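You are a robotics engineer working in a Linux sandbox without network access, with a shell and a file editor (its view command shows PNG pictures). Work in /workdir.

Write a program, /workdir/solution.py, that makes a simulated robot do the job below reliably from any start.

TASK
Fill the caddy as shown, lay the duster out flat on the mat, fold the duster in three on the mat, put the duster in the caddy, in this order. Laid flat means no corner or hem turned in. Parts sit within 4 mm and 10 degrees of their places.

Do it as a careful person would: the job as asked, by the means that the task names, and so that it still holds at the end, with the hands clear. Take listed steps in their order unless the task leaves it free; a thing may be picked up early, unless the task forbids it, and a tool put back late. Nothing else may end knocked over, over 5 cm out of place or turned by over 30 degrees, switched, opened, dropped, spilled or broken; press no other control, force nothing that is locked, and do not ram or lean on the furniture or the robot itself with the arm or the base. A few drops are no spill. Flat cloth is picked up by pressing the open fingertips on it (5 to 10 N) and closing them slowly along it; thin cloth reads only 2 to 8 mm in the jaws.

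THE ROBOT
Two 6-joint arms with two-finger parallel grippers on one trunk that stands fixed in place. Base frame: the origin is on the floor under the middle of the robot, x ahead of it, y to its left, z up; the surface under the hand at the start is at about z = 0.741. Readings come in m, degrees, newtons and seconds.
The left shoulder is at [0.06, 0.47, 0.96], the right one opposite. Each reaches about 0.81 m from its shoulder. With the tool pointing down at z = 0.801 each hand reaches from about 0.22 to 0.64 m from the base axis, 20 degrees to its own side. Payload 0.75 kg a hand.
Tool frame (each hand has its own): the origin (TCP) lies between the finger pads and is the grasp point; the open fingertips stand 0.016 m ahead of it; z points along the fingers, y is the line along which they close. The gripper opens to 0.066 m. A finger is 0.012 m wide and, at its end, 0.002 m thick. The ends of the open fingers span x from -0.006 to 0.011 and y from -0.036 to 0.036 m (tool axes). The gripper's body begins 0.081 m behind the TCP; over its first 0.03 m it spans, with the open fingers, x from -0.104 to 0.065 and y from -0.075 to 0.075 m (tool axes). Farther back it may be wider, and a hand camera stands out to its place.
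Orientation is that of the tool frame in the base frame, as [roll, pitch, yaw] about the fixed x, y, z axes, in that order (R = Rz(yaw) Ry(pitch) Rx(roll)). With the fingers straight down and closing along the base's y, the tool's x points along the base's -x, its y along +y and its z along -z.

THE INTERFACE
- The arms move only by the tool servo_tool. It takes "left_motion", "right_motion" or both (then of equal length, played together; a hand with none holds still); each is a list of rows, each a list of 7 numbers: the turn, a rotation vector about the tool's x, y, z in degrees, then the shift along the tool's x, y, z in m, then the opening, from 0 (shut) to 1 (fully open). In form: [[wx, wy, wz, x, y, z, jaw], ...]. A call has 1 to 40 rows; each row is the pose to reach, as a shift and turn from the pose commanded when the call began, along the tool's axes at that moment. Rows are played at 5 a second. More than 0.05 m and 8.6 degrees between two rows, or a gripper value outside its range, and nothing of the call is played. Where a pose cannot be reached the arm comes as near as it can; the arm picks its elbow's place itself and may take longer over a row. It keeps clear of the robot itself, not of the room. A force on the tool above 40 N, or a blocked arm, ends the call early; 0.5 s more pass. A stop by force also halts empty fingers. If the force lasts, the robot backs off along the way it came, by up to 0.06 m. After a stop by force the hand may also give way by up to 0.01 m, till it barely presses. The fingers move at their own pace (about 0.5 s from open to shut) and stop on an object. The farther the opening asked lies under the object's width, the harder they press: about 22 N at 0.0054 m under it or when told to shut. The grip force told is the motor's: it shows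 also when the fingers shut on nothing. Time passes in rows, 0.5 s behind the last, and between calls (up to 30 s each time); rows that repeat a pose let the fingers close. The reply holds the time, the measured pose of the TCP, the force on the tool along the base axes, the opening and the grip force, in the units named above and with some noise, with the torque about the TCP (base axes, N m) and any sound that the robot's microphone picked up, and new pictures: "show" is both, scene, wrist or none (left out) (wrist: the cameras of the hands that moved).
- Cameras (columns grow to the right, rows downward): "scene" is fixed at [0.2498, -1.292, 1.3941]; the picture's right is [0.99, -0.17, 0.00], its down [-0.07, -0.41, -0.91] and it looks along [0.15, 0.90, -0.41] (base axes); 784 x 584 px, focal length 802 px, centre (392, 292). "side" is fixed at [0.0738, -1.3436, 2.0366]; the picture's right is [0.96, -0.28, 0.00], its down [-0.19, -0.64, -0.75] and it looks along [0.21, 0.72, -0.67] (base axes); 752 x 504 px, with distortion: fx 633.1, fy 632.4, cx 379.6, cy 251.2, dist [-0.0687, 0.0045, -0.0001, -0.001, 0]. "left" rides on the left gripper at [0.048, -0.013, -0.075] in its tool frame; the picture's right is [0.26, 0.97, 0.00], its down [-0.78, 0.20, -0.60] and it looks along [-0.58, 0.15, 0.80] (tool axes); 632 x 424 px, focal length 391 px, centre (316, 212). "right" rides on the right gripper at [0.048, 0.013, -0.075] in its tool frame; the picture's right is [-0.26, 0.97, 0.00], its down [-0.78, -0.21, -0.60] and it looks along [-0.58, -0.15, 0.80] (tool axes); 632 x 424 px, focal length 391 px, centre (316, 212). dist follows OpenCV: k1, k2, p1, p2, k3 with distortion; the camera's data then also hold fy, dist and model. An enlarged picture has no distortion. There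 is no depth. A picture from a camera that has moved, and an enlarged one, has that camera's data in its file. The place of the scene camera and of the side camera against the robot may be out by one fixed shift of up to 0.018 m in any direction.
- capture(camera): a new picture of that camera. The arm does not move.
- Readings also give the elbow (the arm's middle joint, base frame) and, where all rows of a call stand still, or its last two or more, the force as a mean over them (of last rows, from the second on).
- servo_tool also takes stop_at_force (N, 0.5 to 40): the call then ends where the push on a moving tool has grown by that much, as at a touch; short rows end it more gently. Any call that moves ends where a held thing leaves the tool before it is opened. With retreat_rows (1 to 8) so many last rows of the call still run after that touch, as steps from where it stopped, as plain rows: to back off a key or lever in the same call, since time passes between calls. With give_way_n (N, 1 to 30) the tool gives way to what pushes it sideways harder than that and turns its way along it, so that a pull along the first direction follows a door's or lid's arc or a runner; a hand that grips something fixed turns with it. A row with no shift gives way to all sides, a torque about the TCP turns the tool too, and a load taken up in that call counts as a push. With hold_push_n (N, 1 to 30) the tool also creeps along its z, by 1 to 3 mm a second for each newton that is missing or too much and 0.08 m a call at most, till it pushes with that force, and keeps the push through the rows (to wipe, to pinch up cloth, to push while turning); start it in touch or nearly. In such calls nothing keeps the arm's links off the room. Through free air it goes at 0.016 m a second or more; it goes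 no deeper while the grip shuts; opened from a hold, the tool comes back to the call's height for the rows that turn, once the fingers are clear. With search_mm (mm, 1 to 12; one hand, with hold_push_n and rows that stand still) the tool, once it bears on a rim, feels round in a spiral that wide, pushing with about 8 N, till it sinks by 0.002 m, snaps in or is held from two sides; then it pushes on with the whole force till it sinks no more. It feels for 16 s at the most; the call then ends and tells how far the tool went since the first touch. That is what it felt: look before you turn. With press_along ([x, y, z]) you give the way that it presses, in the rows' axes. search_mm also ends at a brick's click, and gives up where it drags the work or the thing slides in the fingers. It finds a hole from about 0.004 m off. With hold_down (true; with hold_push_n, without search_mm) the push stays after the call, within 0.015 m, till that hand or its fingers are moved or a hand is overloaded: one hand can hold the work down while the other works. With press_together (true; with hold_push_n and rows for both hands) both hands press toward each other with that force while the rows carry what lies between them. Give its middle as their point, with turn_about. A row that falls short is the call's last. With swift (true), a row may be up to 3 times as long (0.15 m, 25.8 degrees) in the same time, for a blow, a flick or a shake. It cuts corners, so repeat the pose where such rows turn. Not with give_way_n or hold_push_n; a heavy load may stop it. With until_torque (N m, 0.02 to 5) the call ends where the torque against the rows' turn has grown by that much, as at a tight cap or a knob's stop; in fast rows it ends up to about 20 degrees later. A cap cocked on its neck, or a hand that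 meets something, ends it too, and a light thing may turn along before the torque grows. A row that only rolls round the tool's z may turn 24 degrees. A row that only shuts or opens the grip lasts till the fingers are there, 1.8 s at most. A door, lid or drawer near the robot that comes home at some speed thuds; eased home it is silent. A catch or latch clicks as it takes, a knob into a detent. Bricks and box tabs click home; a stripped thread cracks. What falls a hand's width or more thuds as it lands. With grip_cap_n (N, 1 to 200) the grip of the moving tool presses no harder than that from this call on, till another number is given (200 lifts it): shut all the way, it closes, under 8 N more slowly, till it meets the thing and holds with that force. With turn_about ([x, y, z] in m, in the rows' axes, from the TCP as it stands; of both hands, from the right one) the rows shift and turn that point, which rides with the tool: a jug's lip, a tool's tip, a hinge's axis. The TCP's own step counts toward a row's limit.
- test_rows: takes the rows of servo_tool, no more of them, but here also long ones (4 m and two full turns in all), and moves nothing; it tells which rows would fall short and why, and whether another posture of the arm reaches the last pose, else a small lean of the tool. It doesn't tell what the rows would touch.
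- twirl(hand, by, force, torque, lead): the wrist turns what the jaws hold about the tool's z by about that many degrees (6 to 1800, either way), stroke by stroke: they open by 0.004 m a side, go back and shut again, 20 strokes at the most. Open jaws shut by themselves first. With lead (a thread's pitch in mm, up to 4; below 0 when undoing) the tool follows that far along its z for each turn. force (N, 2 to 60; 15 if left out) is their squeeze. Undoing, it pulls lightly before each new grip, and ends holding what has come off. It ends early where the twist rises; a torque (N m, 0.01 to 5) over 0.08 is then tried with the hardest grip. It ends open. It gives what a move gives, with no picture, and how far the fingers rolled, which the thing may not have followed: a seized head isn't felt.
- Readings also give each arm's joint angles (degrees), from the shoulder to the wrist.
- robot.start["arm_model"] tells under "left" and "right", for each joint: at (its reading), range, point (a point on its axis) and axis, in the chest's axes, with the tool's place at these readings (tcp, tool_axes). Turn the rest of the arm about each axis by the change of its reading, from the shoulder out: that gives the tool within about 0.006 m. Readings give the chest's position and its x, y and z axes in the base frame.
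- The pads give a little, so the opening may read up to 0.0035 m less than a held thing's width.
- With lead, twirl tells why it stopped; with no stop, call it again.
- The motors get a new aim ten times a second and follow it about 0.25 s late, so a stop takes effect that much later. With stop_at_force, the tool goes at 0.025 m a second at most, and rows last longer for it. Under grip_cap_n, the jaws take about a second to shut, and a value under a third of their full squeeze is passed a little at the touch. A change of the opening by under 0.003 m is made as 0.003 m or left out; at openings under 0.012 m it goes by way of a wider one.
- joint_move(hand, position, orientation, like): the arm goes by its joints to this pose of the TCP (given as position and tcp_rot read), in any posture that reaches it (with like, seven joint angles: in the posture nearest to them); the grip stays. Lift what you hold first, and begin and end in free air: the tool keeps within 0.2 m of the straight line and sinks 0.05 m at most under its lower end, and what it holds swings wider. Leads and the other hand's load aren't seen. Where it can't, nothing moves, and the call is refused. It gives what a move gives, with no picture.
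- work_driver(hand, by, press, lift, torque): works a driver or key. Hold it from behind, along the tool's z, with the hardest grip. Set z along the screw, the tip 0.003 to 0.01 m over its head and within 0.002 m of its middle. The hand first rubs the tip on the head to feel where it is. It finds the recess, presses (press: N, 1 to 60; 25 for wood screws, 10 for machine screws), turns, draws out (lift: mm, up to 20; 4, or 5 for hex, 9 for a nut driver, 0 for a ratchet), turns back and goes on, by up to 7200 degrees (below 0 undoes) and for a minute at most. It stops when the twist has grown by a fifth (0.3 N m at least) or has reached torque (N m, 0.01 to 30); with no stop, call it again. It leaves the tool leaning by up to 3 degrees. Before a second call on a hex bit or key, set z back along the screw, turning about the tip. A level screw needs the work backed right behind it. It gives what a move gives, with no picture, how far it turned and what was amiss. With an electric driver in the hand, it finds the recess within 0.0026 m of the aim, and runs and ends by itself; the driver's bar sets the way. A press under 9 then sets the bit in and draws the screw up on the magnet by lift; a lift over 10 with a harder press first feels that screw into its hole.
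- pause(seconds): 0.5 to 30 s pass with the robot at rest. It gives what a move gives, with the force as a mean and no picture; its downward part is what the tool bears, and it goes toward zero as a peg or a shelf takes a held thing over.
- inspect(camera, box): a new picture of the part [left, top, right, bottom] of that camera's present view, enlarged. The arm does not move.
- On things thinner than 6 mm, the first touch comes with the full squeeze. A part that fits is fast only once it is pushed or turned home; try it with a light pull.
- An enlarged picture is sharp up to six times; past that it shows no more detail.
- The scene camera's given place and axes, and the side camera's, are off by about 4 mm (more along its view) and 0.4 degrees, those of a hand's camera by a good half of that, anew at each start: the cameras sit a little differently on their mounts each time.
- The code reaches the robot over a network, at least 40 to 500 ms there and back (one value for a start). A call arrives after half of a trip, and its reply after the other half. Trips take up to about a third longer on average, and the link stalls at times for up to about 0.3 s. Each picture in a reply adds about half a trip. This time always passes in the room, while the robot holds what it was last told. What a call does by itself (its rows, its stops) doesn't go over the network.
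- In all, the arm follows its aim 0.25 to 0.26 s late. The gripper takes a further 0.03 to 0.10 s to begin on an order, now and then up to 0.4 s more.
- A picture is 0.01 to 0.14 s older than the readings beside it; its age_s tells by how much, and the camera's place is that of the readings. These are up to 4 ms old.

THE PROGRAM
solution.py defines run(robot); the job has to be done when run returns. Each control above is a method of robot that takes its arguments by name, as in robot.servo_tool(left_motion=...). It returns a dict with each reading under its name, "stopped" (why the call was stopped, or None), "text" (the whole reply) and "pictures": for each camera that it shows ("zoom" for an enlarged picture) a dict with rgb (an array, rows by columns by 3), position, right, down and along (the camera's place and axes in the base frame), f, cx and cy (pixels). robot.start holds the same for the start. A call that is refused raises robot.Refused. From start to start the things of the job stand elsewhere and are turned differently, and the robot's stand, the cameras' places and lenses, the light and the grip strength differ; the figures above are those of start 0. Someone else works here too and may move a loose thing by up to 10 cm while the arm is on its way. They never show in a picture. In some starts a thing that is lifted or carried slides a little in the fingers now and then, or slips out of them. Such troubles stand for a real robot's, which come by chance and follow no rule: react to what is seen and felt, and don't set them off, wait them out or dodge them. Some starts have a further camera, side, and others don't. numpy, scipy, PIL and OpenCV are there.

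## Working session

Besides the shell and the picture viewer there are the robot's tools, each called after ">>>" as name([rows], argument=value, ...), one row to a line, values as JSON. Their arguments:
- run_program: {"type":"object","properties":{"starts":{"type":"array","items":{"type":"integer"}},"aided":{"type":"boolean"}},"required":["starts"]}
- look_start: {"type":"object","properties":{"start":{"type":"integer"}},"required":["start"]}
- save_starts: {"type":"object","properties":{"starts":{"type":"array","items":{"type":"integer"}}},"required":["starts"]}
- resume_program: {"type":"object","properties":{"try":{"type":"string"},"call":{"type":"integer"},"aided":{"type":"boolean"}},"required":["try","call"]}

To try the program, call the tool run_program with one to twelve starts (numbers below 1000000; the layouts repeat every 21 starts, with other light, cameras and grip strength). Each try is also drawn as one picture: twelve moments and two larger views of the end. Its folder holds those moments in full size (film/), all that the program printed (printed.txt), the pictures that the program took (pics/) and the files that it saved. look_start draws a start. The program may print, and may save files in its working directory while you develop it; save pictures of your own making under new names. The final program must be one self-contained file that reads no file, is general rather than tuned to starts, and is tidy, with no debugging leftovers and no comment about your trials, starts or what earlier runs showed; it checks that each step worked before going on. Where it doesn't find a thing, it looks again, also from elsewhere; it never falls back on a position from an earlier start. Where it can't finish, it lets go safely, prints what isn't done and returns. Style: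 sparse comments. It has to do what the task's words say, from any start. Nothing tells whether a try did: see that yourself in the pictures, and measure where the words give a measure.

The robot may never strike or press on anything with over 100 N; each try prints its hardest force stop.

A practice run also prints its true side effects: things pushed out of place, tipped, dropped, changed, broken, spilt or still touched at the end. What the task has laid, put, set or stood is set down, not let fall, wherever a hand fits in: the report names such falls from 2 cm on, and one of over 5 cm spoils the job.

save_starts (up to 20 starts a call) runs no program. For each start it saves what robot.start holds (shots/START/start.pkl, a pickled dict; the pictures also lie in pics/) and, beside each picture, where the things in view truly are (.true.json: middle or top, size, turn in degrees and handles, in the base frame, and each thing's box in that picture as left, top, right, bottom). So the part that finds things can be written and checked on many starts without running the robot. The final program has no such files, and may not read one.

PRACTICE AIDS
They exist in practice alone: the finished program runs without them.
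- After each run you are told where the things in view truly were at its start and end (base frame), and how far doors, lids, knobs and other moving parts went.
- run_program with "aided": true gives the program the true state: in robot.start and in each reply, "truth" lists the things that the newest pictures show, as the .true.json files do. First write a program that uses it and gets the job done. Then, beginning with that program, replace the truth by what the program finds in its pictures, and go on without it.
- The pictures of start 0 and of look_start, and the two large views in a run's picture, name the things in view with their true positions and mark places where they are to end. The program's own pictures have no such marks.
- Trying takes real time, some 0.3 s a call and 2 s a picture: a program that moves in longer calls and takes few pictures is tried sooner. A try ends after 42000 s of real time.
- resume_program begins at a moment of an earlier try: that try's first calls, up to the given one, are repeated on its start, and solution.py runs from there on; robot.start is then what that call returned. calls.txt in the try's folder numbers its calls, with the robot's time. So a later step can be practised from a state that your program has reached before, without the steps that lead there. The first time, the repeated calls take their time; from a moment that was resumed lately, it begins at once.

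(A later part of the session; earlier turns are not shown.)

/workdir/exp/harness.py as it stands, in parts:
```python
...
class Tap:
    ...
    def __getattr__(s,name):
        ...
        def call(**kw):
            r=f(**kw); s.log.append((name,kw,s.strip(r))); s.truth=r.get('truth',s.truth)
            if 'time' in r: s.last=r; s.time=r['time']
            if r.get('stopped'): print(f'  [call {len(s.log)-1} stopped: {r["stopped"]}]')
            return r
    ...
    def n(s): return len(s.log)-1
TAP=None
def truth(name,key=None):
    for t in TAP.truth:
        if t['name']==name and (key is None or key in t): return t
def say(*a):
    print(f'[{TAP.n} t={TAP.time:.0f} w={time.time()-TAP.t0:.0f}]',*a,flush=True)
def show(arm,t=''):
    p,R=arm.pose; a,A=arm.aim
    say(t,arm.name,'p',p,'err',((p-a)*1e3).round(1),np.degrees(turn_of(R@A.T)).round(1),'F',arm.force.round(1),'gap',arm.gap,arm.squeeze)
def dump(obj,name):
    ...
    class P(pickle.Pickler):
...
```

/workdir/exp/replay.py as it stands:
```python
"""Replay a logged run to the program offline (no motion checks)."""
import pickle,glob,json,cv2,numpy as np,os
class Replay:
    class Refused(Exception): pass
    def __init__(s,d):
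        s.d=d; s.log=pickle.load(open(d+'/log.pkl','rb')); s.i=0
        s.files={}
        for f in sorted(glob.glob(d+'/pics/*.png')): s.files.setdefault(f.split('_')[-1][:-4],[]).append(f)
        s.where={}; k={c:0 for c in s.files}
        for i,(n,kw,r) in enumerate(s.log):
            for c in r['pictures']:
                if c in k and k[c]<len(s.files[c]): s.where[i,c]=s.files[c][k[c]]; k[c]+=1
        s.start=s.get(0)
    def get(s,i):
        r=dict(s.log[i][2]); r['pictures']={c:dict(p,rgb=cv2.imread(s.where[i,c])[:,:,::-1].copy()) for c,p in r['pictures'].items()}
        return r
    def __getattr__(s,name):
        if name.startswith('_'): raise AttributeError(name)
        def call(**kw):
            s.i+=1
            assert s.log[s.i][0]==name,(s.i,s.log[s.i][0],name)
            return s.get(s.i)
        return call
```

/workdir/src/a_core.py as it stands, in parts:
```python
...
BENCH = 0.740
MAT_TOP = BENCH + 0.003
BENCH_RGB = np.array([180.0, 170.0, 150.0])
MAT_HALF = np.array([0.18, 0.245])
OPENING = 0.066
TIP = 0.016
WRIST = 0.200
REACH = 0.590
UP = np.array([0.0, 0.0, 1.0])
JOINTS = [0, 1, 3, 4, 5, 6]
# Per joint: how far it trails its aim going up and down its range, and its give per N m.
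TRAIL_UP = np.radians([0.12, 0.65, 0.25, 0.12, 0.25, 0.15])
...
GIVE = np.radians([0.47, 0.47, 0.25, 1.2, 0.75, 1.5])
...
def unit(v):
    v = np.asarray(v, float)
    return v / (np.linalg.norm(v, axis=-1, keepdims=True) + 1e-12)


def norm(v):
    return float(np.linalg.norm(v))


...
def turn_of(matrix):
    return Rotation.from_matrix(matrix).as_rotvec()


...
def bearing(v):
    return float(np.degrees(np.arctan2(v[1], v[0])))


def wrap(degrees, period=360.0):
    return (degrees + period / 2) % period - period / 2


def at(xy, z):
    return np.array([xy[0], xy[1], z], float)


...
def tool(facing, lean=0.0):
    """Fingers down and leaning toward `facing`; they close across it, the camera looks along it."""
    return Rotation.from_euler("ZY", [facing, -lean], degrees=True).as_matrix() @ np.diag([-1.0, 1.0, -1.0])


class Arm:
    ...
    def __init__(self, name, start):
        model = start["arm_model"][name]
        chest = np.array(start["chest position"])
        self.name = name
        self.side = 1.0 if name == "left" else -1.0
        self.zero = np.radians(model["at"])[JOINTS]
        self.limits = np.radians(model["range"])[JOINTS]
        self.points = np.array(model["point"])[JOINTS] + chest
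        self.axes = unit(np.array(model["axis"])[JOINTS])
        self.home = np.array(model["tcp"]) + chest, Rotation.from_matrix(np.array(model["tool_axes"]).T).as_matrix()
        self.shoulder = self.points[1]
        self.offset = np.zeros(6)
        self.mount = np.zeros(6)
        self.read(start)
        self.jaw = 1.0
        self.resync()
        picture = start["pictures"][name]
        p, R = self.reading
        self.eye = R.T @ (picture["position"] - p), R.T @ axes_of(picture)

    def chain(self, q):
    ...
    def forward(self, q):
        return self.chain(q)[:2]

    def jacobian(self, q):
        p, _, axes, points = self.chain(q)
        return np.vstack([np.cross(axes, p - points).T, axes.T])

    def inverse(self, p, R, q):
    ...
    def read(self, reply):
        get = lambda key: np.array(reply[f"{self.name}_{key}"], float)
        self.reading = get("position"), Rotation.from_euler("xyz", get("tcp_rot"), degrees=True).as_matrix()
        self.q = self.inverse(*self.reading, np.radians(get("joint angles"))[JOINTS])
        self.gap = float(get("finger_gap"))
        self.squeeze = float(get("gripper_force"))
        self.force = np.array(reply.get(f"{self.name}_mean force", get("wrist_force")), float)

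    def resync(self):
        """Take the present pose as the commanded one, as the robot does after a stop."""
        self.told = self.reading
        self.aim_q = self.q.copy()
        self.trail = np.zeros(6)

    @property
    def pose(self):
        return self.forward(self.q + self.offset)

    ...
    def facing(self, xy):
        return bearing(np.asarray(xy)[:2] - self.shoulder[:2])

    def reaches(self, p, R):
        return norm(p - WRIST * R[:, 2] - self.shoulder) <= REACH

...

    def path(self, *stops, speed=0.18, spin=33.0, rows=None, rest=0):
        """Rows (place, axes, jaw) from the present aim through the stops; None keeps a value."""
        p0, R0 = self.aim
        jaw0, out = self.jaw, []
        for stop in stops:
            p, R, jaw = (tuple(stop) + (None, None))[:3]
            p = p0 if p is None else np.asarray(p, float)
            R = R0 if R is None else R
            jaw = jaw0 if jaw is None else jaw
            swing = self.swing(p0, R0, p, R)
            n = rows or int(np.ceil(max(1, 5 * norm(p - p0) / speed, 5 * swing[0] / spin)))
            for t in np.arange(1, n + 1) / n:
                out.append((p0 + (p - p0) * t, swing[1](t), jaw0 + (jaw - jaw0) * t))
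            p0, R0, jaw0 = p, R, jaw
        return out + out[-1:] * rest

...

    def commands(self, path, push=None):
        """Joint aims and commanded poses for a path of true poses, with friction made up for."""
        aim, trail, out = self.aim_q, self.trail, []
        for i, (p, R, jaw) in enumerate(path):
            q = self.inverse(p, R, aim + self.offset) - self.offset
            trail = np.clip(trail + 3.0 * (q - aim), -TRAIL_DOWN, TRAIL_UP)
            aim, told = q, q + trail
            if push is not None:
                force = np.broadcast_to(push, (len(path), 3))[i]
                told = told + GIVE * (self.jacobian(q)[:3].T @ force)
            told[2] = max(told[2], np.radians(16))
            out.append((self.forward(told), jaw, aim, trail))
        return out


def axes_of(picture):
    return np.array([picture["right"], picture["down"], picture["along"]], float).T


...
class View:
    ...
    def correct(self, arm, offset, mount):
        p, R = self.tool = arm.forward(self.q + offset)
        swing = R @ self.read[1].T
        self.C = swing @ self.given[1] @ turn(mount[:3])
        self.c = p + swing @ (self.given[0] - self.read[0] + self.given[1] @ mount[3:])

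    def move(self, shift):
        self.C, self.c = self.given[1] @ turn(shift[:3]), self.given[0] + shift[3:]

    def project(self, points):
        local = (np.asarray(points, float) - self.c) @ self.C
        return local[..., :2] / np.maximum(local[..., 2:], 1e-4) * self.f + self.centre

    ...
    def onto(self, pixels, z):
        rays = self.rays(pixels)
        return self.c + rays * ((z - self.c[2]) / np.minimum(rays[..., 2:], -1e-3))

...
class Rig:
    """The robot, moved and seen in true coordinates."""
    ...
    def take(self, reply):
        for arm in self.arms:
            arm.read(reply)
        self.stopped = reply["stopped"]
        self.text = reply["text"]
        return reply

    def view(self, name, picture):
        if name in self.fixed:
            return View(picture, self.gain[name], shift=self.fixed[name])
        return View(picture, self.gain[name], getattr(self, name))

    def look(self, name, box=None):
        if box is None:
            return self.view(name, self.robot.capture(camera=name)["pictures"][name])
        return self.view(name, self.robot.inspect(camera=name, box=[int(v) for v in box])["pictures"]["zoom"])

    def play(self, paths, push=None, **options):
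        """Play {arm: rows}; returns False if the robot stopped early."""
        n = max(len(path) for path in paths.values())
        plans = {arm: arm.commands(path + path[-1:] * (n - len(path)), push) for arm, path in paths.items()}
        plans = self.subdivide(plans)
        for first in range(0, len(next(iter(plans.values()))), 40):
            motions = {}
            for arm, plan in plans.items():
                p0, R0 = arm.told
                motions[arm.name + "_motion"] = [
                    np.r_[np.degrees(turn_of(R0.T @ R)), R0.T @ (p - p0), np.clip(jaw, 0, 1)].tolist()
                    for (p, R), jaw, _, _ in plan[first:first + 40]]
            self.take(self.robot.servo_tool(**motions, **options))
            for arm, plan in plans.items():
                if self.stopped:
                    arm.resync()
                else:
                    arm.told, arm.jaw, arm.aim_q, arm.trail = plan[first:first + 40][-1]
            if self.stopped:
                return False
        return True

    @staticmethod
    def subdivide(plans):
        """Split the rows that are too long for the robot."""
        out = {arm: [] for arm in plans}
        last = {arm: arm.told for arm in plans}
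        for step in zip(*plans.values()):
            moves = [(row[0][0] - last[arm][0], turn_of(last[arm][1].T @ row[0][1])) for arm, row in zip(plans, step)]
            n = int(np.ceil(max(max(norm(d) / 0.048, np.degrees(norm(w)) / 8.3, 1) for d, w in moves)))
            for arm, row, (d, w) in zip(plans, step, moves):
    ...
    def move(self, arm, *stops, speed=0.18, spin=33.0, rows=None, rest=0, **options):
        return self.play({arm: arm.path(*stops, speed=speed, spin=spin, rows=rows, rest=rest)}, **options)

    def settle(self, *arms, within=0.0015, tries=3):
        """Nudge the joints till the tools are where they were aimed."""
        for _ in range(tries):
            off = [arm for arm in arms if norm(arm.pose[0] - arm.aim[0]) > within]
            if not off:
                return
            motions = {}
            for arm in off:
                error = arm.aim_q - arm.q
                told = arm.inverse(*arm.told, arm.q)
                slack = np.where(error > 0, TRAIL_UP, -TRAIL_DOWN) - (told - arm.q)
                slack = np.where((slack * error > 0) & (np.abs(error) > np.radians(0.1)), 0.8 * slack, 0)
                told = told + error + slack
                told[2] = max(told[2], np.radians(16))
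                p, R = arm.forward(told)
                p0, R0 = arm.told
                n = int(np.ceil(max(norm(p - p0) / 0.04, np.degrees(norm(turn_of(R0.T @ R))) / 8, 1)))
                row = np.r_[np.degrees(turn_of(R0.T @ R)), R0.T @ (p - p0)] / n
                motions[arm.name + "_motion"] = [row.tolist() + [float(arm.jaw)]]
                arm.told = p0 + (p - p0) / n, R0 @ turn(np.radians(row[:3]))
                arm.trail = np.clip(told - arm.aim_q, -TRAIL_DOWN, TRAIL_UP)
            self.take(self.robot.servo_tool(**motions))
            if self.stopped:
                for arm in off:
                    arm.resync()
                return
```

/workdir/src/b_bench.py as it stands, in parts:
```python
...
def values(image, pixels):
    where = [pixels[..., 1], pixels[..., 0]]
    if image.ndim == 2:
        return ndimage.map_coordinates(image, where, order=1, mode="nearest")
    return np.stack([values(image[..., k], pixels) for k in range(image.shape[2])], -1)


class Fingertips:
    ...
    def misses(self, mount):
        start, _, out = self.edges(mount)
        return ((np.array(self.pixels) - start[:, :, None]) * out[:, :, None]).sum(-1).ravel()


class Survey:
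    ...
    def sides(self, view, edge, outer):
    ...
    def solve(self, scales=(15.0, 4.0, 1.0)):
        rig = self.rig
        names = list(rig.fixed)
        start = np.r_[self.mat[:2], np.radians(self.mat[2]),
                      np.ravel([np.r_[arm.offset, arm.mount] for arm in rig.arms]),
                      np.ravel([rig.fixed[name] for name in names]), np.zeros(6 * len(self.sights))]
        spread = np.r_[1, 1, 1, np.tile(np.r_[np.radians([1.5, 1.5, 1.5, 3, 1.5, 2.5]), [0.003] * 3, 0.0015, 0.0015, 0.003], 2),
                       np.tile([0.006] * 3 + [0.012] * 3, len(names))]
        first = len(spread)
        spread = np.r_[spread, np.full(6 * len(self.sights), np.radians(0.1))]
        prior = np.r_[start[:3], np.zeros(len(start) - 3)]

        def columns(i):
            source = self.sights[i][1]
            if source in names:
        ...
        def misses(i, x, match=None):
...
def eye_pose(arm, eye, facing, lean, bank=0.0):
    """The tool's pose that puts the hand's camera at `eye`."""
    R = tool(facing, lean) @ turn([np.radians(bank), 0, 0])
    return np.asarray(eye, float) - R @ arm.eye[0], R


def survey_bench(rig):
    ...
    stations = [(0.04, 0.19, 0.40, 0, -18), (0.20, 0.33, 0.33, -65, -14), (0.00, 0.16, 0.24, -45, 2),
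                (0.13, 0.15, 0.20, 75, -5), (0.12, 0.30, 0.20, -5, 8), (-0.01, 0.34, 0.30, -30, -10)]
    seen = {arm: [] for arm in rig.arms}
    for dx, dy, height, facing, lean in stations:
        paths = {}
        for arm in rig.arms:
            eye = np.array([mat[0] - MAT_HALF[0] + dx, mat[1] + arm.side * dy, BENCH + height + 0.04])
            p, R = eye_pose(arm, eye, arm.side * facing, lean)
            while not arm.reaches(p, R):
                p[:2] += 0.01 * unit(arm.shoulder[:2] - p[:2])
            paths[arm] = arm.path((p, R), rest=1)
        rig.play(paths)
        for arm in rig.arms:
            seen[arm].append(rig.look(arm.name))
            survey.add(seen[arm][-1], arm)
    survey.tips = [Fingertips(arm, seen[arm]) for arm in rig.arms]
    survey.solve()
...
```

```bash
cd /workdir; cat > exp/fit3.py <<'E'
import sys,time; sys.path.insert(0,'exp')
from replay import *
exec(open('src/a_core.py').read()+open('src/b_bench.py').read())
np.set_printoptions(precision=3,suppress=True,linewidth=190)
from scipy.sparse import lil_matrix
D=[]
for d in sorted(glob.glob('runs/007_*')):
    r=Replay(d); rig=Rig(r)
    try: sv=survey_bench(rig)
    except AssertionError as e: print(d,e); continue
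    mat=[t for l in r.log for t in l[2].get('truth',[]) if t['name']=='mat'][0]['top']
    for a,tips in zip(rig.arms,sv.tips):
        S=[(v,)+sv.sides(v,e,o) for v,s,e,o in sv.sights if s is a]
        T=[]
        for n,kw,rep in r.log[19:]:
            if 'left_position' in rep and 15<rep[a.name+'_wrist_force'][2] and a.name+'_motion' in kw and not rep['stopped']:
                a.read(rep)
                if not T or norm(a.q-T[-1])>0.1: T.append(a.q.copy())
        D.append(dict(d=d,a=a,tips=tips,S=S,T=T,mat=np.array(mat[:2])))
def sag(a,q,k):
    p,R,ax,pts=a.chain(q); com=p-0.12*R[:,2]
    t=np.cross(com-pts,[0,0,-1.]); t=(t*ax).sum(1)
    t[:2]+=0.6*(np.cross((pts[2]+pts[4])/2-pts[:2],[0,0,-1.])*ax[:2]).sum(1)
    return np.array([0,k[0],k[1],k[2],k[2],k[2]])*t
def res(e,g,x):
    a=e['a']; out=[]
    for i,(v,axis,sign,edge) in enumerate(e['S']):
        v.correct(a,x[:6]+x[12+6*i:18+6*i]+sag(a,v.q,g[:3]),x[6:12]); P=v.onto(edge,MAT_TOP+g[5]); loc=P[:,:2]-e['mat']
        r=(loc[np.arange(len(axis)),axis]*sign-(MAT_HALF+g[3:5])[axis])*390/np.linalg.norm(P-v.c,axis=1)
        out.append(np.sign(r)*np.sqrt(0.1*np.log1p(r**2)))
    out.append(0.5*e['tips'].misses(x[6:12]))
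    zs=[]
    for q in e['T']:
        p,R=a.forward(q+x[:6]+sag(a,q,g[:3])); zs.append((min((p+R@[sx,sy,TIP])[2] for sx in(-0.002,0.009) for sy in(-0.034,0.034))-MAT_TOP-g[6])*1e3)
    e['z']=zs
    out.append(np.array(zs)*W)
    out.append(x/np.r_[np.radians([1.5,1.5,1.5,3,1.5,2.5]),[.003]*3,.0015,.0015,.003,[np.radians(.1)]*(len(x)-12)])
    return np.concatenate(out)
def fit(free,w):
    global W; W=w
    X=[np.r_[e['a'].offset,e['a'].mount,np.zeros(6*len(e['S']))] for e in D]; g=np.zeros(7)
    for it in range(8):
        Hs=np.eye(len(free))*1e-3; gs=np.zeros(len(free)); keep=[]; cost=0
        for e,x in zip(D,X):
            r=res(e,g,x); cost+=r@r
            J=np.stack([res(e,g,x+1e-5*u)-r for u in np.eye(len(x))],1)/1e-5
            G=np.stack([res(e,g+1e-5*np.eye(7)[k],x)-r for k in free],1)/1e-5 if free else np.zeros((len(r),0))
            A=np.linalg.inv(J.T@J); B=J.T@G; Hs+=G.T@G-B.T@A@B; gs+=G.T@r-B.T@A@J.T@r; keep.append((A,B,J.T@r))
        dg=-np.linalg.solve(Hs,gs) if free else np.zeros(0); g[free]+=dg
        for x,(A,B,b) in zip(X,keep): x-=A@(b+B@dg)
    for e,x in zip(D,X): res(e,g,x)
    print(free,w,'cost %.1f'%cost,'g',g*1e3,'z',np.mean([z for e in D for z in e['z']]).round(2),np.std([z for e in D for z in e['z']]).round(2),'off',np.degrees(np.mean([x[:6] for x in X],0)),np.degrees(np.std([x[:6] for x in X],0)),np.mean([x[6:12] for x in X],0)*1e3,flush=True)
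for free,w in(([],0),([],1),([0,1,2],1),([3,4],1),([6],1),([0,1,2,3,4,6],1)): fit(free,w)
E
time python3 exp/fit3.py
```

```text
[] 0 cost 5527.8 g [0. 0. 0. 0. 0. 0. 0.] z -25.58 23.48 off [ 2.223  2.201  1.562  4.441  1.826 -0.535] [2.815 2.013 2.777 8.946 3.028 5.094] [-0.097 -0.488  0.384 -0.092  0.368  1.676]
[] 1 cost 3945.5 g [0. 0. 0. 0. 0. 0. 0.] z 2.09 4.12 off [ 0.904 -0.715  0.929  2.39   2.329 -0.764] [1.994 1.381 2.167 7.876 3.311 2.959] [ 2.096 -0.253  0.49  -0.114  0.535  1.759]
[0, 1, 2] 1 cost 4328.7 g [-30.848 140.969 -38.714   0.      0.      0.      0.   ] z 2.11 3.29 off [ 1.652  0.275 -0.385  3.113  1.912 -0.948] [2.089 1.838 3.231 8.782 3.852 3.757] [ 0.678  0.058  0.6   -0.148  0.433  1.695]
[3, 4] 1 cost 9494.9 g [  0.      0.      0.     12.876 -10.027   0.      0.   ] z 8.44 6.43 off [ 1.572 -2.068  2.204  7.158  4.109 -3.474] [3.108 0.863 1.26  8.849 2.275 2.75 ] [-0.138 -0.384  0.434 -0.1    0.37   1.658]
[6] 1 cost 5667.8 g [ 0.    0.    0.    0.    0.    0.   -8.54] z 3.99 6.6 off [ 1.184 -0.002  1.016  3.976  2.096 -0.716] [2.986 1.614 2.546 7.213 2.686 5.316] [ 0.05   0.075  0.626 -0.149  0.386  1.673]
[0, 1, 2, 3, 4, 6] 1 cost 11276.9 g [  -273.341   1505.615 -22460.244   -209.34     -16.839      0.         8.789] z 7.42 8.18 off [ 3.192 -0.669 -0.294 12.23  -0.064 -2.89 ] [ 4.225  1.58   2.255 15.062  4.273  5.847] [-0.159 -0.655  0.458 -0.073  0.365  1.666]
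real	1m33.112s
user	1m31.778s
sys	0m0.300s
```

```bash
cd /workdir; python3 - <<'E'
s=open('exp/fit3.py').read()
s=s.replace("        out.append(np.sign(r)*np.sqrt(0.1*np.log1p(r**2)))","""        if new: e['w',i]=np.sqrt(0.1/SC**2/(1+(r/SC)**2))
        out.append(r*e['w',i]); e['c',i]=0.1*np.log1p(r**2).sum()""")
s=s.replace("def res(e,g,x):","def res(e,g,x,new=False):").replace("r=res(e,g,x); cost+=r@r","r=res(e,g,x,True); n=sum(len(s[1]) for s in e['S']); cost+=r[n:]@r[n:]+sum(e['c',i] for i in range(len(e['S'])))")
s=s.replace("global W; W=w","global W,SC; W=w").replace("for it in range(8):","for SC in (8,8,3,3,1,1,1,1):")
open('exp/fit3.py','w').write(s)
E
time python3 exp/fit3.py
```

```text
[] 0 cost 626.7 g [0. 0. 0. 0. 0. 0. 0.] z -7.69 3.05 off [ 0.33   1.299 -0.885 -0.168 -0.159 -0.483] [1.027 0.592 0.611 2.835 0.952 2.43 ] [-1.72  -0.031  0.568 -0.136  0.24   1.658]
[] 1 cost 827.3 g [0. 0. 0. 0. 0. 0. 0.] z -0.76 0.66 off [ 0.571  0.278 -0.386 -0.116  0.019 -0.305] [1.087 0.282 0.411 2.826 0.937 2.499] [ 2.434 -0.007  0.605 -0.137  0.561  1.781]
[0, 1, 2] 1 cost 790.6 g [-21.981  46.825 -54.353   0.      0.      0.      0.   ] z -0.61 0.73 off [ 0.434  1.423 -1.5   -0.112  0.084 -0.437] [1.089 0.298 0.473 2.842 0.971 2.457] [ 1.157 -0.189  0.535 -0.118  0.463  1.744]
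[3, 4] 1 cost 245.6 g [0.    0.    0.    4.594 4.82  0.    0.   ] z 0.0 0.69 off [ 0.135  0.003 -0.018 -0.365 -0.133 -0.61 ] [0.985 0.545 0.672 2.822 1.208 2.499] [ 0.79  -0.471  0.411 -0.088  0.446  1.667]
[6] 1 cost 666.4 g [ 0.     0.     0.     0.     0.     0.    -7.833] z -0.0 0.83 off [ 0.306  1.358 -1.006 -0.167 -0.077 -0.512] [1.018 0.402 0.537 2.844 1.012 2.446] [-1.452 -0.176  0.555 -0.118  0.264  1.667]
[0, 1, 2, 3, 4, 6] 1 cost 243.5 g [  2.44   13.516 -32.24    4.713   4.961   0.      0.077] z -0.0 0.7 off [ 0.138 -0.147 -0.152 -0.377 -0.183 -0.607] [0.985 0.547 0.673 2.822 1.209 2.499] [ 0.595 -0.471  0.412 -0.088  0.429  1.666]
real	1m31.049s
user	1m30.371s
sys	0m0.291s
```

```bash
cd /workdir; sed -i 's/MAT_HALF = np.array(\[0.18, 0.245\])/MAT_HALF = np.array([0.1847, 0.2497])/' src/a_core.py; sed -i 's/np.radians(\[1.5, 1.5, 1.5, 3, 1.5, 2.5\])/np.radians([1.2, 0.8, 0.9, 3, 1.5, 2.5])/' src/b_bench.py
cat > exp/t_sv.py <<'E'
import sys,time; sys.path.insert(0,'exp')
from replay import *
exec(open('src/a_core.py').read()+open('src/b_bench.py').read())
np.set_printoptions(precision=2,suppress=True,linewidth=170)
for d in sorted(glob.glob('runs/00[67]_*')):
    r=Replay(d); rig=Rig(r); sv=survey_bench(rig)
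    mat=[t for l in r.log for t in l[2].get('truth',[]) if t['name']=='mat'][0]['top']; zs=[]
    for a in rig.arms:
        T=[]
        for n,kw,rep in r.log[19:]:
            if 'left_position' in rep and 15<rep[a.name+'_wrist_force'][2] and a.name+'_motion' in kw and not rep['stopped']:
                a.read(rep)
                if not T or norm(a.q-T[-1])>0.1:
                    T.append(a.q.copy()); p,R=a.pose; zs.append((min((p+R@[sx,sy,TIP])[2] for sx in(-0.002,0.009) for sy in(-0.034,0.034))-MAT_TOP)*1e3)
    print(d,(sv.mat[:2]-mat[:2])*1e3,'%.2f'%sv.mat[2],np.array(zs),np.round(np.max(sv.misfit),2),np.median(sv.misfit).round(2))
E
python3 exp/t_sv.py
```

```text
runs/006_start2 [ 0.44 -0.93] -0.01 [] 0.3 0.15
runs/006_start6 [ 3.67 -0.47] -0.00 [-0.58] 0.53 0.2
runs/007_start1 [ 2.18 -3.72] -0.46 [-1.74 -1.43 -1.31 -0.81] 0.3 0.15
runs/007_start10 [ 1.62 -5.58] -0.28 [-1.97 -0.39  0.46  0.18] 0.35 0.17
runs/007_start12 [-6.07  7.  ] 0.63 [-0.66  1.68] 0.33 0.17
runs/007_start13 [2.4  4.84] 0.14 [1.24 0.46 0.14 0.69] 0.23 0.15
runs/007_start3 [-0.78 -1.69] -0.19 [-0.2  -0.26  0.22  0.14] 5.74 0.15
runs/007_start9 [-0.71 -3.12] -0.40 [-0.45 -0.55  1.18  0.02] 0.3 0.17
```

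```bash
cd /workdir; python3 - <<'E'
s=open('src/a_core.py').read()
a=s.index('# Per joint: how far'); b=s.index('GIVE =')
s=s[:a]+'# How far each joint gives per N m.\n'+s[b:]
s=s.replace('REACH = 0.590','EASY_REACH = 0.562\nFULL_REACH = 0.588').replace('TIP = 0.016','TIP = np.array([0.0035, 0.0, 0.016])')
s=s.replace('''        self.jaw = 1.0
        self.resync()
''','''        self.jaw = 1.0
        # Per joint: the error of `told` and the friction against its usual size, with their covariance.
        self.play = np.tile([0.0, 1.0], (6, 1))
        self.doubt = np.tile(np.diag([0.0, 0.3 ** 2]), (6, 1, 1))
        self.resync()
''')
s=s.replace('''        self.trail = np.zeros(6)

''','''        self.slip = np.zeros(6)
        self.play[:, 0] = 0
        self.doubt[:, 0, :] = self.doubt[:, :, 0] = 0
        self.doubt[:, 0, 0] = np.radians(0.6) ** 2

    def drag(self, q):
        """The usual sag and friction of the joints, as angles."""
        p, R = self.forward(q)
        lever = max(norm((p - 0.12 * R[:, 2] - self.shoulder)[:2]), 0.3) - 0.35
        return np.radians([0, -4.2 * lever, 0, 0, 0, 0]), np.radians([0.14, 0.75 + 2.2 * lever, 0.45, 0.25, 0.35, 0.15])

    def learn(self):
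        """Update the friction model from where a move through free air has ended."""
        sag, friction = self.drag(self.q)
        lag = self.inverse(*self.told, self.q) - self.q - sag
        for j in np.flatnonzero(np.abs(self.slip) > 0.99):
            h = np.array([1.0, self.slip[j] * friction[j]])
            P = self.doubt[j] + np.diag([np.radians(0.12) ** 2, 0.03 ** 2])
            gain = P @ h / (h @ P @ h + np.radians(0.2) ** 2)
            self.play[j] += gain * np.clip(lag[j] - h @ self.play[j], -0.025, 0.025)
            self.doubt[j] = P - np.outer(gain, h @ P)
        self.play[:, 1] = np.clip(self.play[:, 1], 0.3, 2.2)

''',1)
a=s.index('    def reaches('); b=s.index('    def path(')
s=s[:a]+'''    def stretch(self, p, R):
        return norm(p - WRIST * R[:, 2] - self.shoulder)

    def lean_for(self, tips, facing, least=0.0, most=38.0):
        """The smallest lean with which the fingertips reach all these points with ease, or just."""
        for lean in np.arange(least, most + 0.1, 1.0):
            R = tool(facing, lean)
            stretch = max(self.stretch(tip - R @ TIP, R) for tip in tips)
            if stretch <= EASY_REACH + (FULL_REACH - EASY_REACH) * (lean / most) ** 2:
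                return float(lean)
        return None

'''+s[b:]
a=s.index('    def commands('); b=s.index('def axes_of')
s=s[:a]+'''    def commands(self, path, push=None):
        """Commanded poses for a path of true poses, with sag and friction made up for."""
        aim, slip, out = self.aim_q, self.slip, []
        for p, R, jaw in path:
            q = self.inverse(p, R, aim + self.offset) - self.offset
            sag, friction = self.drag(q)
            slip = np.clip(slip + 3.0 * (q - aim) / friction, -1, 1)
            aim, told = q, q + sag + self.play[:, 0] + slip * friction * self.play[:, 1]
            if push is not None:
                told = told + GIVE * (self.jacobian(q)[:3].T @ push)
            told[2] = max(told[2], np.radians(16))
            out.append((self.forward(told), jaw, aim, slip))
        return out


'''+s[b:]
a=s.index('    def play(self, paths'); b=s.index('    @staticmethod')
s=s[:a]+'''    def play(self, paths, push=None, touch=False, **options):
        """Play {arm: rows}; returns False if the robot stopped early."""
        n = max(len(path) for path in paths.values())
        paths = {arm: path + path[-1:] * (n - len(path)) for arm, path in paths.items()}
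        free = push is None and not touch and not options
        for _ in range(3):
            if self.send(self.subdivide({arm: arm.commands(path, push) for arm, path in paths.items()}), **options):
                for arm in paths if free else ():
                    arm.learn()
                return True
            # With a straight elbow, friction alone can read as an overload: go on more slowly.
            if not (free and "limit" in self.stopped and any(arm.q[2] < np.radians(60) for arm in paths)):
                break
            done = np.argmin(sum(np.array([norm(row[0] - arm.pose[0]) + 0.1 * norm(row[1] - arm.pose[1]) for row in path])
                                 for arm, path in paths.items()))
            paths = {arm: arm.path(*path[done:], rows=2) for arm, path in paths.items()}
        return False

    def send(self, plans, **options):
        for first in range(0, len(next(iter(plans.values()))), 40):
            motions = {}
            for arm, plan in plans.items():
                p0, R0 = arm.told
                motions[arm.name + "_motion"] = [
                    np.r_[np.degrees(turn_of(R0.T @ R)), R0.T @ (p - p0), np.clip(jaw, 0, 1)].tolist()
                    for (p, R), jaw, _, _ in plan[first:first + 40]]
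            self.take(self.robot.servo_tool(**motions, **options))
            for arm, plan in plans.items():
                if self.stopped:
                    arm.resync()
                else:
                    arm.told, arm.jaw, arm.aim_q, arm.slip = plan[first:first + 40][-1]
            if self.stopped:
                return False
        return True

'''+s[b:]
a=s.index('    def settle(')
s=s[:a]+'''    def settle(self, *arms, within=0.0015, tries=3):
        """Nudge the joints till the tools are where they were aimed."""
        for _ in range(tries):
            plans = {}
            for arm in arms:
                if norm(arm.pose[0] - arm.aim[0]) > within:
                    error, told = arm.aim_q - arm.q, arm.inverse(*arm.told, arm.q)
                    slip = np.where(np.abs(error) > np.radians(0.12), np.sign(error), arm.slip)
                    told = told + error + 0.8 * (slip - arm.slip) * arm.drag(arm.q)[1] * arm.play[:, 1]
                    told[2] = max(told[2], np.radians(16))
                    plans[arm] = [(arm.forward(told), arm.jaw, arm.aim_q, slip)]
            if not plans or not self.send(self.subdivide(plans)):
                return
            for arm in plans:
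                arm.learn()


'''
open('src/a_core.py','w').write(s)
s=open('src/b_bench.py').read()
s=s.replace('while not arm.reaches(p, R):','while arm.stretch(p, R) > 0.55:')
open('src/b_bench.py','w').write(s)
s=open('exp/harness.py').read()
s=s.replace('''    print(f'[{TAP.n} t={TAP.time:.0f} w={time.time()-TAP.t0:.0f}]',*a,flush=True)''','''    with open('notes.txt','a') as f: print(f'[{TAP.n} t={TAP.time:.0f} w={time.time()-TAP.t0:.0f}]',*a,file=f)''')
s=s.replace('''print(f'  [call {len(s.log)-1} stopped: {r["stopped"]}]')''','''say('STOPPED',r['stopped'][:150])''')
s=s.replace("TAP=None\n","TAP=None\nSTART=int((os.getcwd().split('start')[-1] or '0').split('_')[0]) if 'start' in os.getcwd() else 0\n")
open('exp/harness.py','w').write(s)
E
cat > exp/cloth0.py <<'E'
SIDE=0.28
def duster(t=''):
    d=truth('duster')
    if d: say(t,'duster',d['own_corners'],d['lies_open'],d['top_z'])
    return d
def snap(rig,t=''):
    rig.look('side' if 'side' in rig.fixed else 'scene',ZOOM[0]); return duster(t)
ZOOM=[None]
def set_zoom(rig,mat):
    n='side'; v=rig.view(n,rig.robot.start['pictures'][n]) if n in rig.robot.start.get('pictures',{}) else rig.look(n)
    uv=v.project([at(mat[:2]+[sx*0.22,sy],z) for sx in(-1,1) for sy in(-0.45,0.3) for z in(0.74,0.85)])
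    lo,hi=np.maximum(uv.min(0),0),np.minimum(uv.max(0),np.array(v.rgb.shape[1::-1])-1); ZOOM[0]=np.r_[lo,hi]
def held(arm,tip,facing,lean=None,jaw=None):
    if lean is None: lean=arm.lean_for([tip],facing)
    if lean is None: say('OUT OF REACH',arm.name,tip); lean=38
    R=tool(facing,lean)
    return tip+0.0053*np.sin(np.radians(lean))*UP-R@TIP,R,jaw
def pinch(rig,spots,width=0.03,force=6,rows=3,z=MAT_TOP+0.001,over=0.05):
    j=width/OPENING; P={a:held(a,at(xy,z),f,a.lean_for([at(xy,z),at(xy,z+over)],f)) for a,(xy,f) in spots.items()}
    rig.play({a:a.path((p+over*UP,R,j)) for a,(p,R,_) in P.items()})
    rig.play({a:a.path((p+0.018*UP,),speed=0.08) for a,(p,R,_) in P.items()}); rig.settle(*P,within=0.002,tries=2)
    for a in P: show(a,'over')
    rig.play({a:a.path((p,),speed=0.05) for a,(p,R,_) in P.items()},push=-force*UP)
    for a in P: show(a,'down')
    rig.play({a:[(p+1e-4*(k%2)*UP,R,j*(1-k/rows)) for k in range(1,rows+1)]+[(p,R,0.0)] for a,(p,R,_) in P.items()},push=-force*UP)
    for a in P: show(a,'shut')
def carry(rig,tracks,facing,dt=0.02):
    """tracks: {arm: array of tip points}"""
    paths={}
    for a,T in tracks.items():
        l0=np.degrees(np.arccos(min(1,-a.aim[1][2,2]))); need=np.array([a.lean_for([t],facing[a]) or 0 if a.lean_for([t],facing[a]) is not None else 38 for t in T])
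        k=np.arange(len(T)); lean=np.maximum((need[None]-2.5*np.abs(k[:,None]-k[None])).max(1),l0-2.5*(k+1))
        p0,R0=a.aim; f0=bearing([R0[1,1],-R0[0,1]])
        F=f0+wrap(facing[a]-f0)*np.minimum(1,(k+1)/max(1,min(len(T),abs(wrap(facing[a]-f0))/4)))
        paths[a]=[held(a,t,f,l,a.jaw) for t,l,f in zip(T,lean,F)]
    return rig.play(paths)
def tip_of(a): p,R=a.aim; return p+R@TIP
def track(points,step=0.022,n=None):
    P=np.array(points,float); s=np.r_[0,np.cumsum(np.linalg.norm(np.diff(P,axis=0),axis=1))]
    n=n or max(1,int(np.ceil(s[-1]/step))); t=np.linspace(0,s[-1],n+1)[1:]
    return np.stack([np.interp(t,s,P[:,k]) for k in range(3)],1)
def both(rig,ways,facing,step=0.022):
    W={a:[tip_of(a)]+list(w) for a,w in ways.items()}; m=len(next(iter(W.values())))
    T={a:[] for a in W}
    for i in range(m-1):
        n=max(len(track(w[i:i+2],step)) for w in W.values())
        for a,w in W.items(): T[a]+=list(track(w[i:i+2],n=n))
    return carry(rig,T,facing)
def release(rig,arms,width=0.035,up=0.07):
    rig.play({a:a.path((None,None,width/OPENING),rest=1) for a in arms},touch=True)
    rig.play({a:a.path((a.aim[0]+up*UP-0.02*at(a.aim[1][:2,2],0),),speed=0.12) for a in arms})
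def overview(rig,c):
    P={}
    for a in rig.arms:
        p,R=eye_pose(a,[c[0]-0.12,c[1]+a.side*0.12,BENCH+0.36],-a.side*30,-15)
        while a.stretch(p,R)>0.55: p[:2]+=0.01*unit(a.shoulder[:2]-p[:2])
        P[a]=a.path((p,R,1.0))
    rig.play(P)
    return [rig.look(a.name) for a in rig.arms]
E
cat > exp/e5.py <<'E'
def main(robot):
    V={2:dict(w=0.03,rows=3,inset=0.010),1:dict(w=0.022,rows=3,inset=0.012),0:dict(w=0.03,rows=2,inset=0.010),4:dict(w=0.04,rows=4,inset=0.015)}[START]
    rig=Rig(robot); sv=survey_bench(rig); L,Rr=rig.arms; m=sv.mat; set_zoom(rig,m)
    shift=m[:2]-np.array(truth('mat')['top'][:2]); w=V['w']
    corners=lambda d:np.array(d['own_corners'])[:,:2]+shift
    x0=m[0]-MAT_HALF[0]+0.018; yc=np.clip(0,m[1]-0.09,m[1]+0.09)
    C=corners(snap(rig,'start')); k=np.argmin(C[:,0]+C[:,1]); g=C[k]+0.03*unit(C.mean(0)-C[k])
    rig.move(Rr,([0.3,-0.35,1.0],tool(0)))
    pinch(rig,{L:(g,-45)},w,rows=V['rows'],z=BENCH+0.002)
    goal=np.array([x0+0.08,max(yc-0.10,-0.08)])
    both(rig,{L:[at(g,0.765),at(goal,0.765),at(goal,0.75)]},{L:L.facing(goal)},0.03); show(L,'dragged')
    release(rig,[L]); overview(rig,[x0+0.14,yc]); C=corners(snap(rig,'dragged'))
    dump((rig,sv),'dragged')
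    def edge_spots(C,near=True,inset=V['inset']):
        # the edge that faces the robot (or away), left corner first
        mid=C.mean(0); best=max(range(4),key=lambda i:(-1 if near else 1)*unit((C[i]+C[i-1])/2-mid)[0])
        a,b=sorted((C[best],C[best-1]),key=lambda c:-c[1]); e=unit(b-a); n=np.array([-e[1],e[0]]); n*=np.sign(n@(mid-a))
        f=bearing(n if near else -n); s=w/2+0.008
        return {L:(a+s*e+inset*n,f),Rr:(b-s*e+inset*n,f)}
    sp=edge_spots(C); say(sp.values())
    pinch(rig,sp,w,rows=V['rows']); half=(SIDE-2*(w+0.008))/2+0.002
    ys={L:yc+half,Rr:yc-half}; F={L:-10,Rr:10}
    both(rig,{a:[tip_of(a)+0.04*UP,[x0+0.16,ys[a],0.92],[x0+0.22,ys[a],1.035]] for a in rig.arms},F,0.03)
    for a in rig.arms: show(a,'hung')
    snap(rig,'hung')
    both(rig,{a:[[x0+0.20,ys[a],0.99],[x0+0.03,ys[a],0.79],[x0+0.012,ys[a],0.752]] for a in rig.arms},F)
    snap(rig,'laid'); release(rig,rig.arms); overview(rig,[x0+0.14,yc]); C=corners(snap(rig,'spread'))
    dump((rig,sv),'spread')
E
cat src/a_core.py src/b_bench.py exp/harness.py exp/cloth0.py exp/e5.py > solution.py; python3 -c "exec(open('solution.py').read())"; python3 exp/t_sv.py | head -2
```

```text
runs/006_start2 [ 0.44 -0.93] -0.01 [] 0.3 0.15
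Traceback (most recent call last):
  File "/workdir/exp/t_sv.py", line 14, in <module>
    T.append(a.q.copy()); p,R=a.pose; zs.append((min((p+R@[sx,sy,TIP])[2] for sx in(-0.002,0.009) for sy in(-0.034,0.034))-MAT_TOP)*1e3)
                                                 ~~~^^^^^^^^^^^^^^^^^^^^^^^^^^^^^^^^^^^^^^^^^^^^^^^^^^^^^^^^^^^^^^^^^^^^^^
  File "/workdir/exp/t_sv.py", line 14, in <genexpr>
    T.append(a.q.copy()); p,R=a.pose; zs.append((min((p+R@[sx,sy,TIP])[2] for sx in(-0.002,0.009) for sy in(-0.034,0.034))-MAT_TOP)*1e3)
                                                        ~^~~~~~~~~~~~
ValueError: setting an array element with a sequence. The requested array has an inhomogeneous shape after 1 dimensions. The detected shape was (3,) + inhomogeneous part.
```

>>> run_program(starts=[0,1,2,4], aided=true)

```text
start 0: the program ran to its end; ended at 58 s after 52 calls; force stops 1, the hardest at 49 N; side effects: none; picture: runs/008_start0/film.png
truly, at the start (base frame, m): caddy middle [0.471, -0.412, 0.755], turned -93.0 degrees; beeswax tin middle [0.324, 0.375, 0.757], turned -14.0 degrees; cork rubbing block middle [0.424, 0.381, 0.758], turned 55.0 degrees; pale filler stick middle [0.43, 0.326, 0.765], turned -123.0 degrees; dark filler stick middle [0.293, 0.109, 0.765], turned 13.0 degrees; small oil bottle middle [0.322, 0.284, 0.781], turned -58.0 degrees; duster middle [0.59, 0.303, 0.742], its own corners [[0.45, 0.453, 0.74], [0.44, 0.173, 0.744], [0.722, 0.158, 0.741], [0.733, 0.436, 0.743]], 100% lying open; mat top [0.49, -0.035, 0.743], turned -90.0 degrees; caddy top [0.469, -0.444, 0.746], turned -93.0 degrees
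truly, at the end (base frame, m): caddy middle [0.471, -0.412, 0.755], turned -93.0 degrees; beeswax tin middle [0.324, 0.375, 0.757], turned -14.0 degrees; cork rubbing block middle [0.424, 0.381, 0.758], turned 55.0 degrees; pale filler stick middle [0.43, 0.326, 0.765], turned -123.0 degrees; dark filler stick middle [0.293, 0.109, 0.765], turned 13.0 degrees; small oil bottle middle [0.322, 0.284, 0.781], turned -58.0 degrees; duster middle [0.583, 0.298, 0.741], its own corners [[0.438, 0.444, 0.741], [0.439, 0.169, 0.744], [0.718, 0.158, 0.741], [0.722, 0.436, 0.741]], 100% lying open; mat top [0.49, -0.035, 0.743], turned -90.0 degrees; caddy top [0.469, -0.444, 0.746], turned -93.0 degrees

start 1: the program ran to its end; ended at 56 s after 48 calls; force stops 0; side effects: none; picture: runs/008_start1/film.png
truly, at the start (base frame, m): caddy middle [0.428, -0.366, 0.755], turned -91.0 degrees; beeswax tin middle [0.372, 0.317, 0.757], turned -152.0 degrees; cork rubbing block middle [0.358, 0.399, 0.758], turned 89.0 degrees; pale filler stick middle [0.317, 0.439, 0.765], turned 110.0 degrees; dark filler stick middle [0.273, 0.319, 0.765], turned -7.0 degrees; small oil bottle middle [0.281, 0.382, 0.781], turned -141.0 degrees; duster middle [0.534, 0.378, 0.752], its own corners [[0.413, 0.481, 0.741], [0.462, 0.261, 0.746], [0.633, 0.311, 0.742], [0.626, 0.48, 0.742]], 51% lying open; mat top [0.44, 0.015, 0.743], turned -90.0 degrees; caddy top [0.428, -0.398, 0.746], turned -91.0 degrees; leaflet middle [0.769, 0.22, 0.873], turned -90.0 degrees
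truly, at the end (base frame, m): caddy middle [0.428, -0.366, 0.755], turned -91.0 degrees; beeswax tin middle [0.372, 0.317, 0.757], turned -152.0 degrees; cork rubbing block middle [0.358, 0.399, 0.758], turned 89.0 degrees; pale filler stick middle [0.317, 0.439, 0.765], turned 110.0 degrees; dark filler stick middle [0.273, 0.319, 0.765], turned -7.0 degrees; small oil bottle middle [0.281, 0.382, 0.781], turned -141.0 degrees; duster middle [0.443, -0.093, 0.762], its own corners [[0.478, -0.14, 0.744], [0.284, -0.122, 0.753], [0.492, -0.183, 0.744], [0.491, 0.008, 0.744]], 34% lying open; mat top [0.44, 0.015, 0.743], turned -90.0 degrees; caddy top [0.428, -0.398, 0.746], turned -91.0 degrees

start 2: the program ran to its end; ended at 70 s after 46 calls; force stops 0; side effects: none; picture: runs/008_start2/film.png
truly, at the start (base frame, m): caddy middle [0.431, -0.354, 0.755], turned -91.0 degrees; beeswax tin middle [0.295, 0.369, 0.757], turned -100.0 degrees; cork rubbing block middle [0.305, 0.453, 0.758], turned -177.0 degrees; pale filler stick middle [0.378, 0.318, 0.765], turned 72.0 degrees; dark filler stick middle [0.311, 0.298, 0.765], turned 113.0 degrees; small oil bottle middle [0.364, 0.408, 0.781], turned 61.0 degrees; duster middle [0.534, 0.378, 0.752], its own corners [[0.413, 0.481, 0.741], [0.462, 0.26, 0.746], [0.633, 0.311, 0.742], [0.626, 0.48, 0.742]], 51% lying open; mat top [0.44, 0.015, 0.743], turned -90.0 degrees; caddy top [0.431, -0.386, 0.746], turned -91.0 degrees; leaflet middle [0.769, 0.22, 0.873], turned -90.0 degrees
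truly, at the end (base frame, m): caddy middle [0.431, -0.354, 0.755], turned -91.0 degrees; beeswax tin middle [0.295, 0.369, 0.757], turned -100.0 degrees; cork rubbing block middle [0.305, 0.453, 0.758], turned -177.0 degrees; pale filler stick middle [0.378, 0.318, 0.765], turned 72.0 degrees; dark filler stick middle [0.311, 0.298, 0.765], turned 113.0 degrees; small oil bottle middle [0.364, 0.408, 0.781], turned 61.0 degrees; duster middle [0.394, -0.007, 0.748], its own corners [[0.283, 0.119, 0.744], [0.284, -0.123, 0.744], [0.471, -0.142, 0.745], [0.493, 0.128, 0.745]], 75% lying open; mat top [0.44, 0.015, 0.743], turned -90.0 degrees; caddy top [0.431, -0.386, 0.746], turned -91.0 degrees

start 4: the program ran to its end; ended at 77 s after 46 calls; force stops 2, the hardest at 64 N; side effects: none; picture: runs/008_start4/film.png
truly, at the start (base frame, m): caddy middle [0.515, -0.253, 0.755], turned -85.0 degrees; beeswax tin middle [0.365, 0.569, 0.757], turned -173.0 degrees; cork rubbing block middle [0.443, 0.508, 0.759], turned -127.0 degrees; pale filler stick middle [0.425, 0.432, 0.765], turned 39.0 degrees; dark filler stick middle [0.289, 0.3, 0.765], turned -56.0 degrees; small oil bottle middle [0.354, 0.451, 0.781], turned 31.0 degrees; duster middle [0.579, 0.453, 0.741], its own corners [[0.43, 0.59, 0.741], [0.438, 0.312, 0.744], [0.721, 0.32, 0.741], [0.71, 0.599, 0.741]], 100% lying open; mat top [0.49, 0.115, 0.743], turned -90.0 degrees; caddy top [0.518, -0.285, 0.746], turned -85.0 degrees
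truly, at the end (base frame, m): caddy middle [0.515, -0.253, 0.755], turned -85.0 degrees; beeswax tin middle [0.365, 0.569, 0.757], turned -173.0 degrees; cork rubbing block middle [0.395, 0.093, 0.756], turned -90.0 degrees; pale filler stick middle [0.321, 0.319, 0.751], turned -146.0 degrees; dark filler stick middle [0.289, 0.3, 0.765], turned -56.0 degrees; small oil bottle middle [0.354, 0.451, 0.781], turned 31.0 degrees; duster middle [0.486, 0.06, 0.744], its own corners [[0.315, 0.141, 0.744], [0.391, -0.103, 0.746], [0.657, -0.033, 0.744], [0.574, 0.235, 0.744]], 100% lying open; mat top [0.49, 0.115, 0.743], turned -90.0 degrees; caddy top [0.518, -0.285, 0.746], turned -85.0 degrees; forked post middle [0.38, -0.461, 0.75], turned 0.0 degrees; model slat middle [0.548, -0.4, 0.745], turned 0.0 degrees
```

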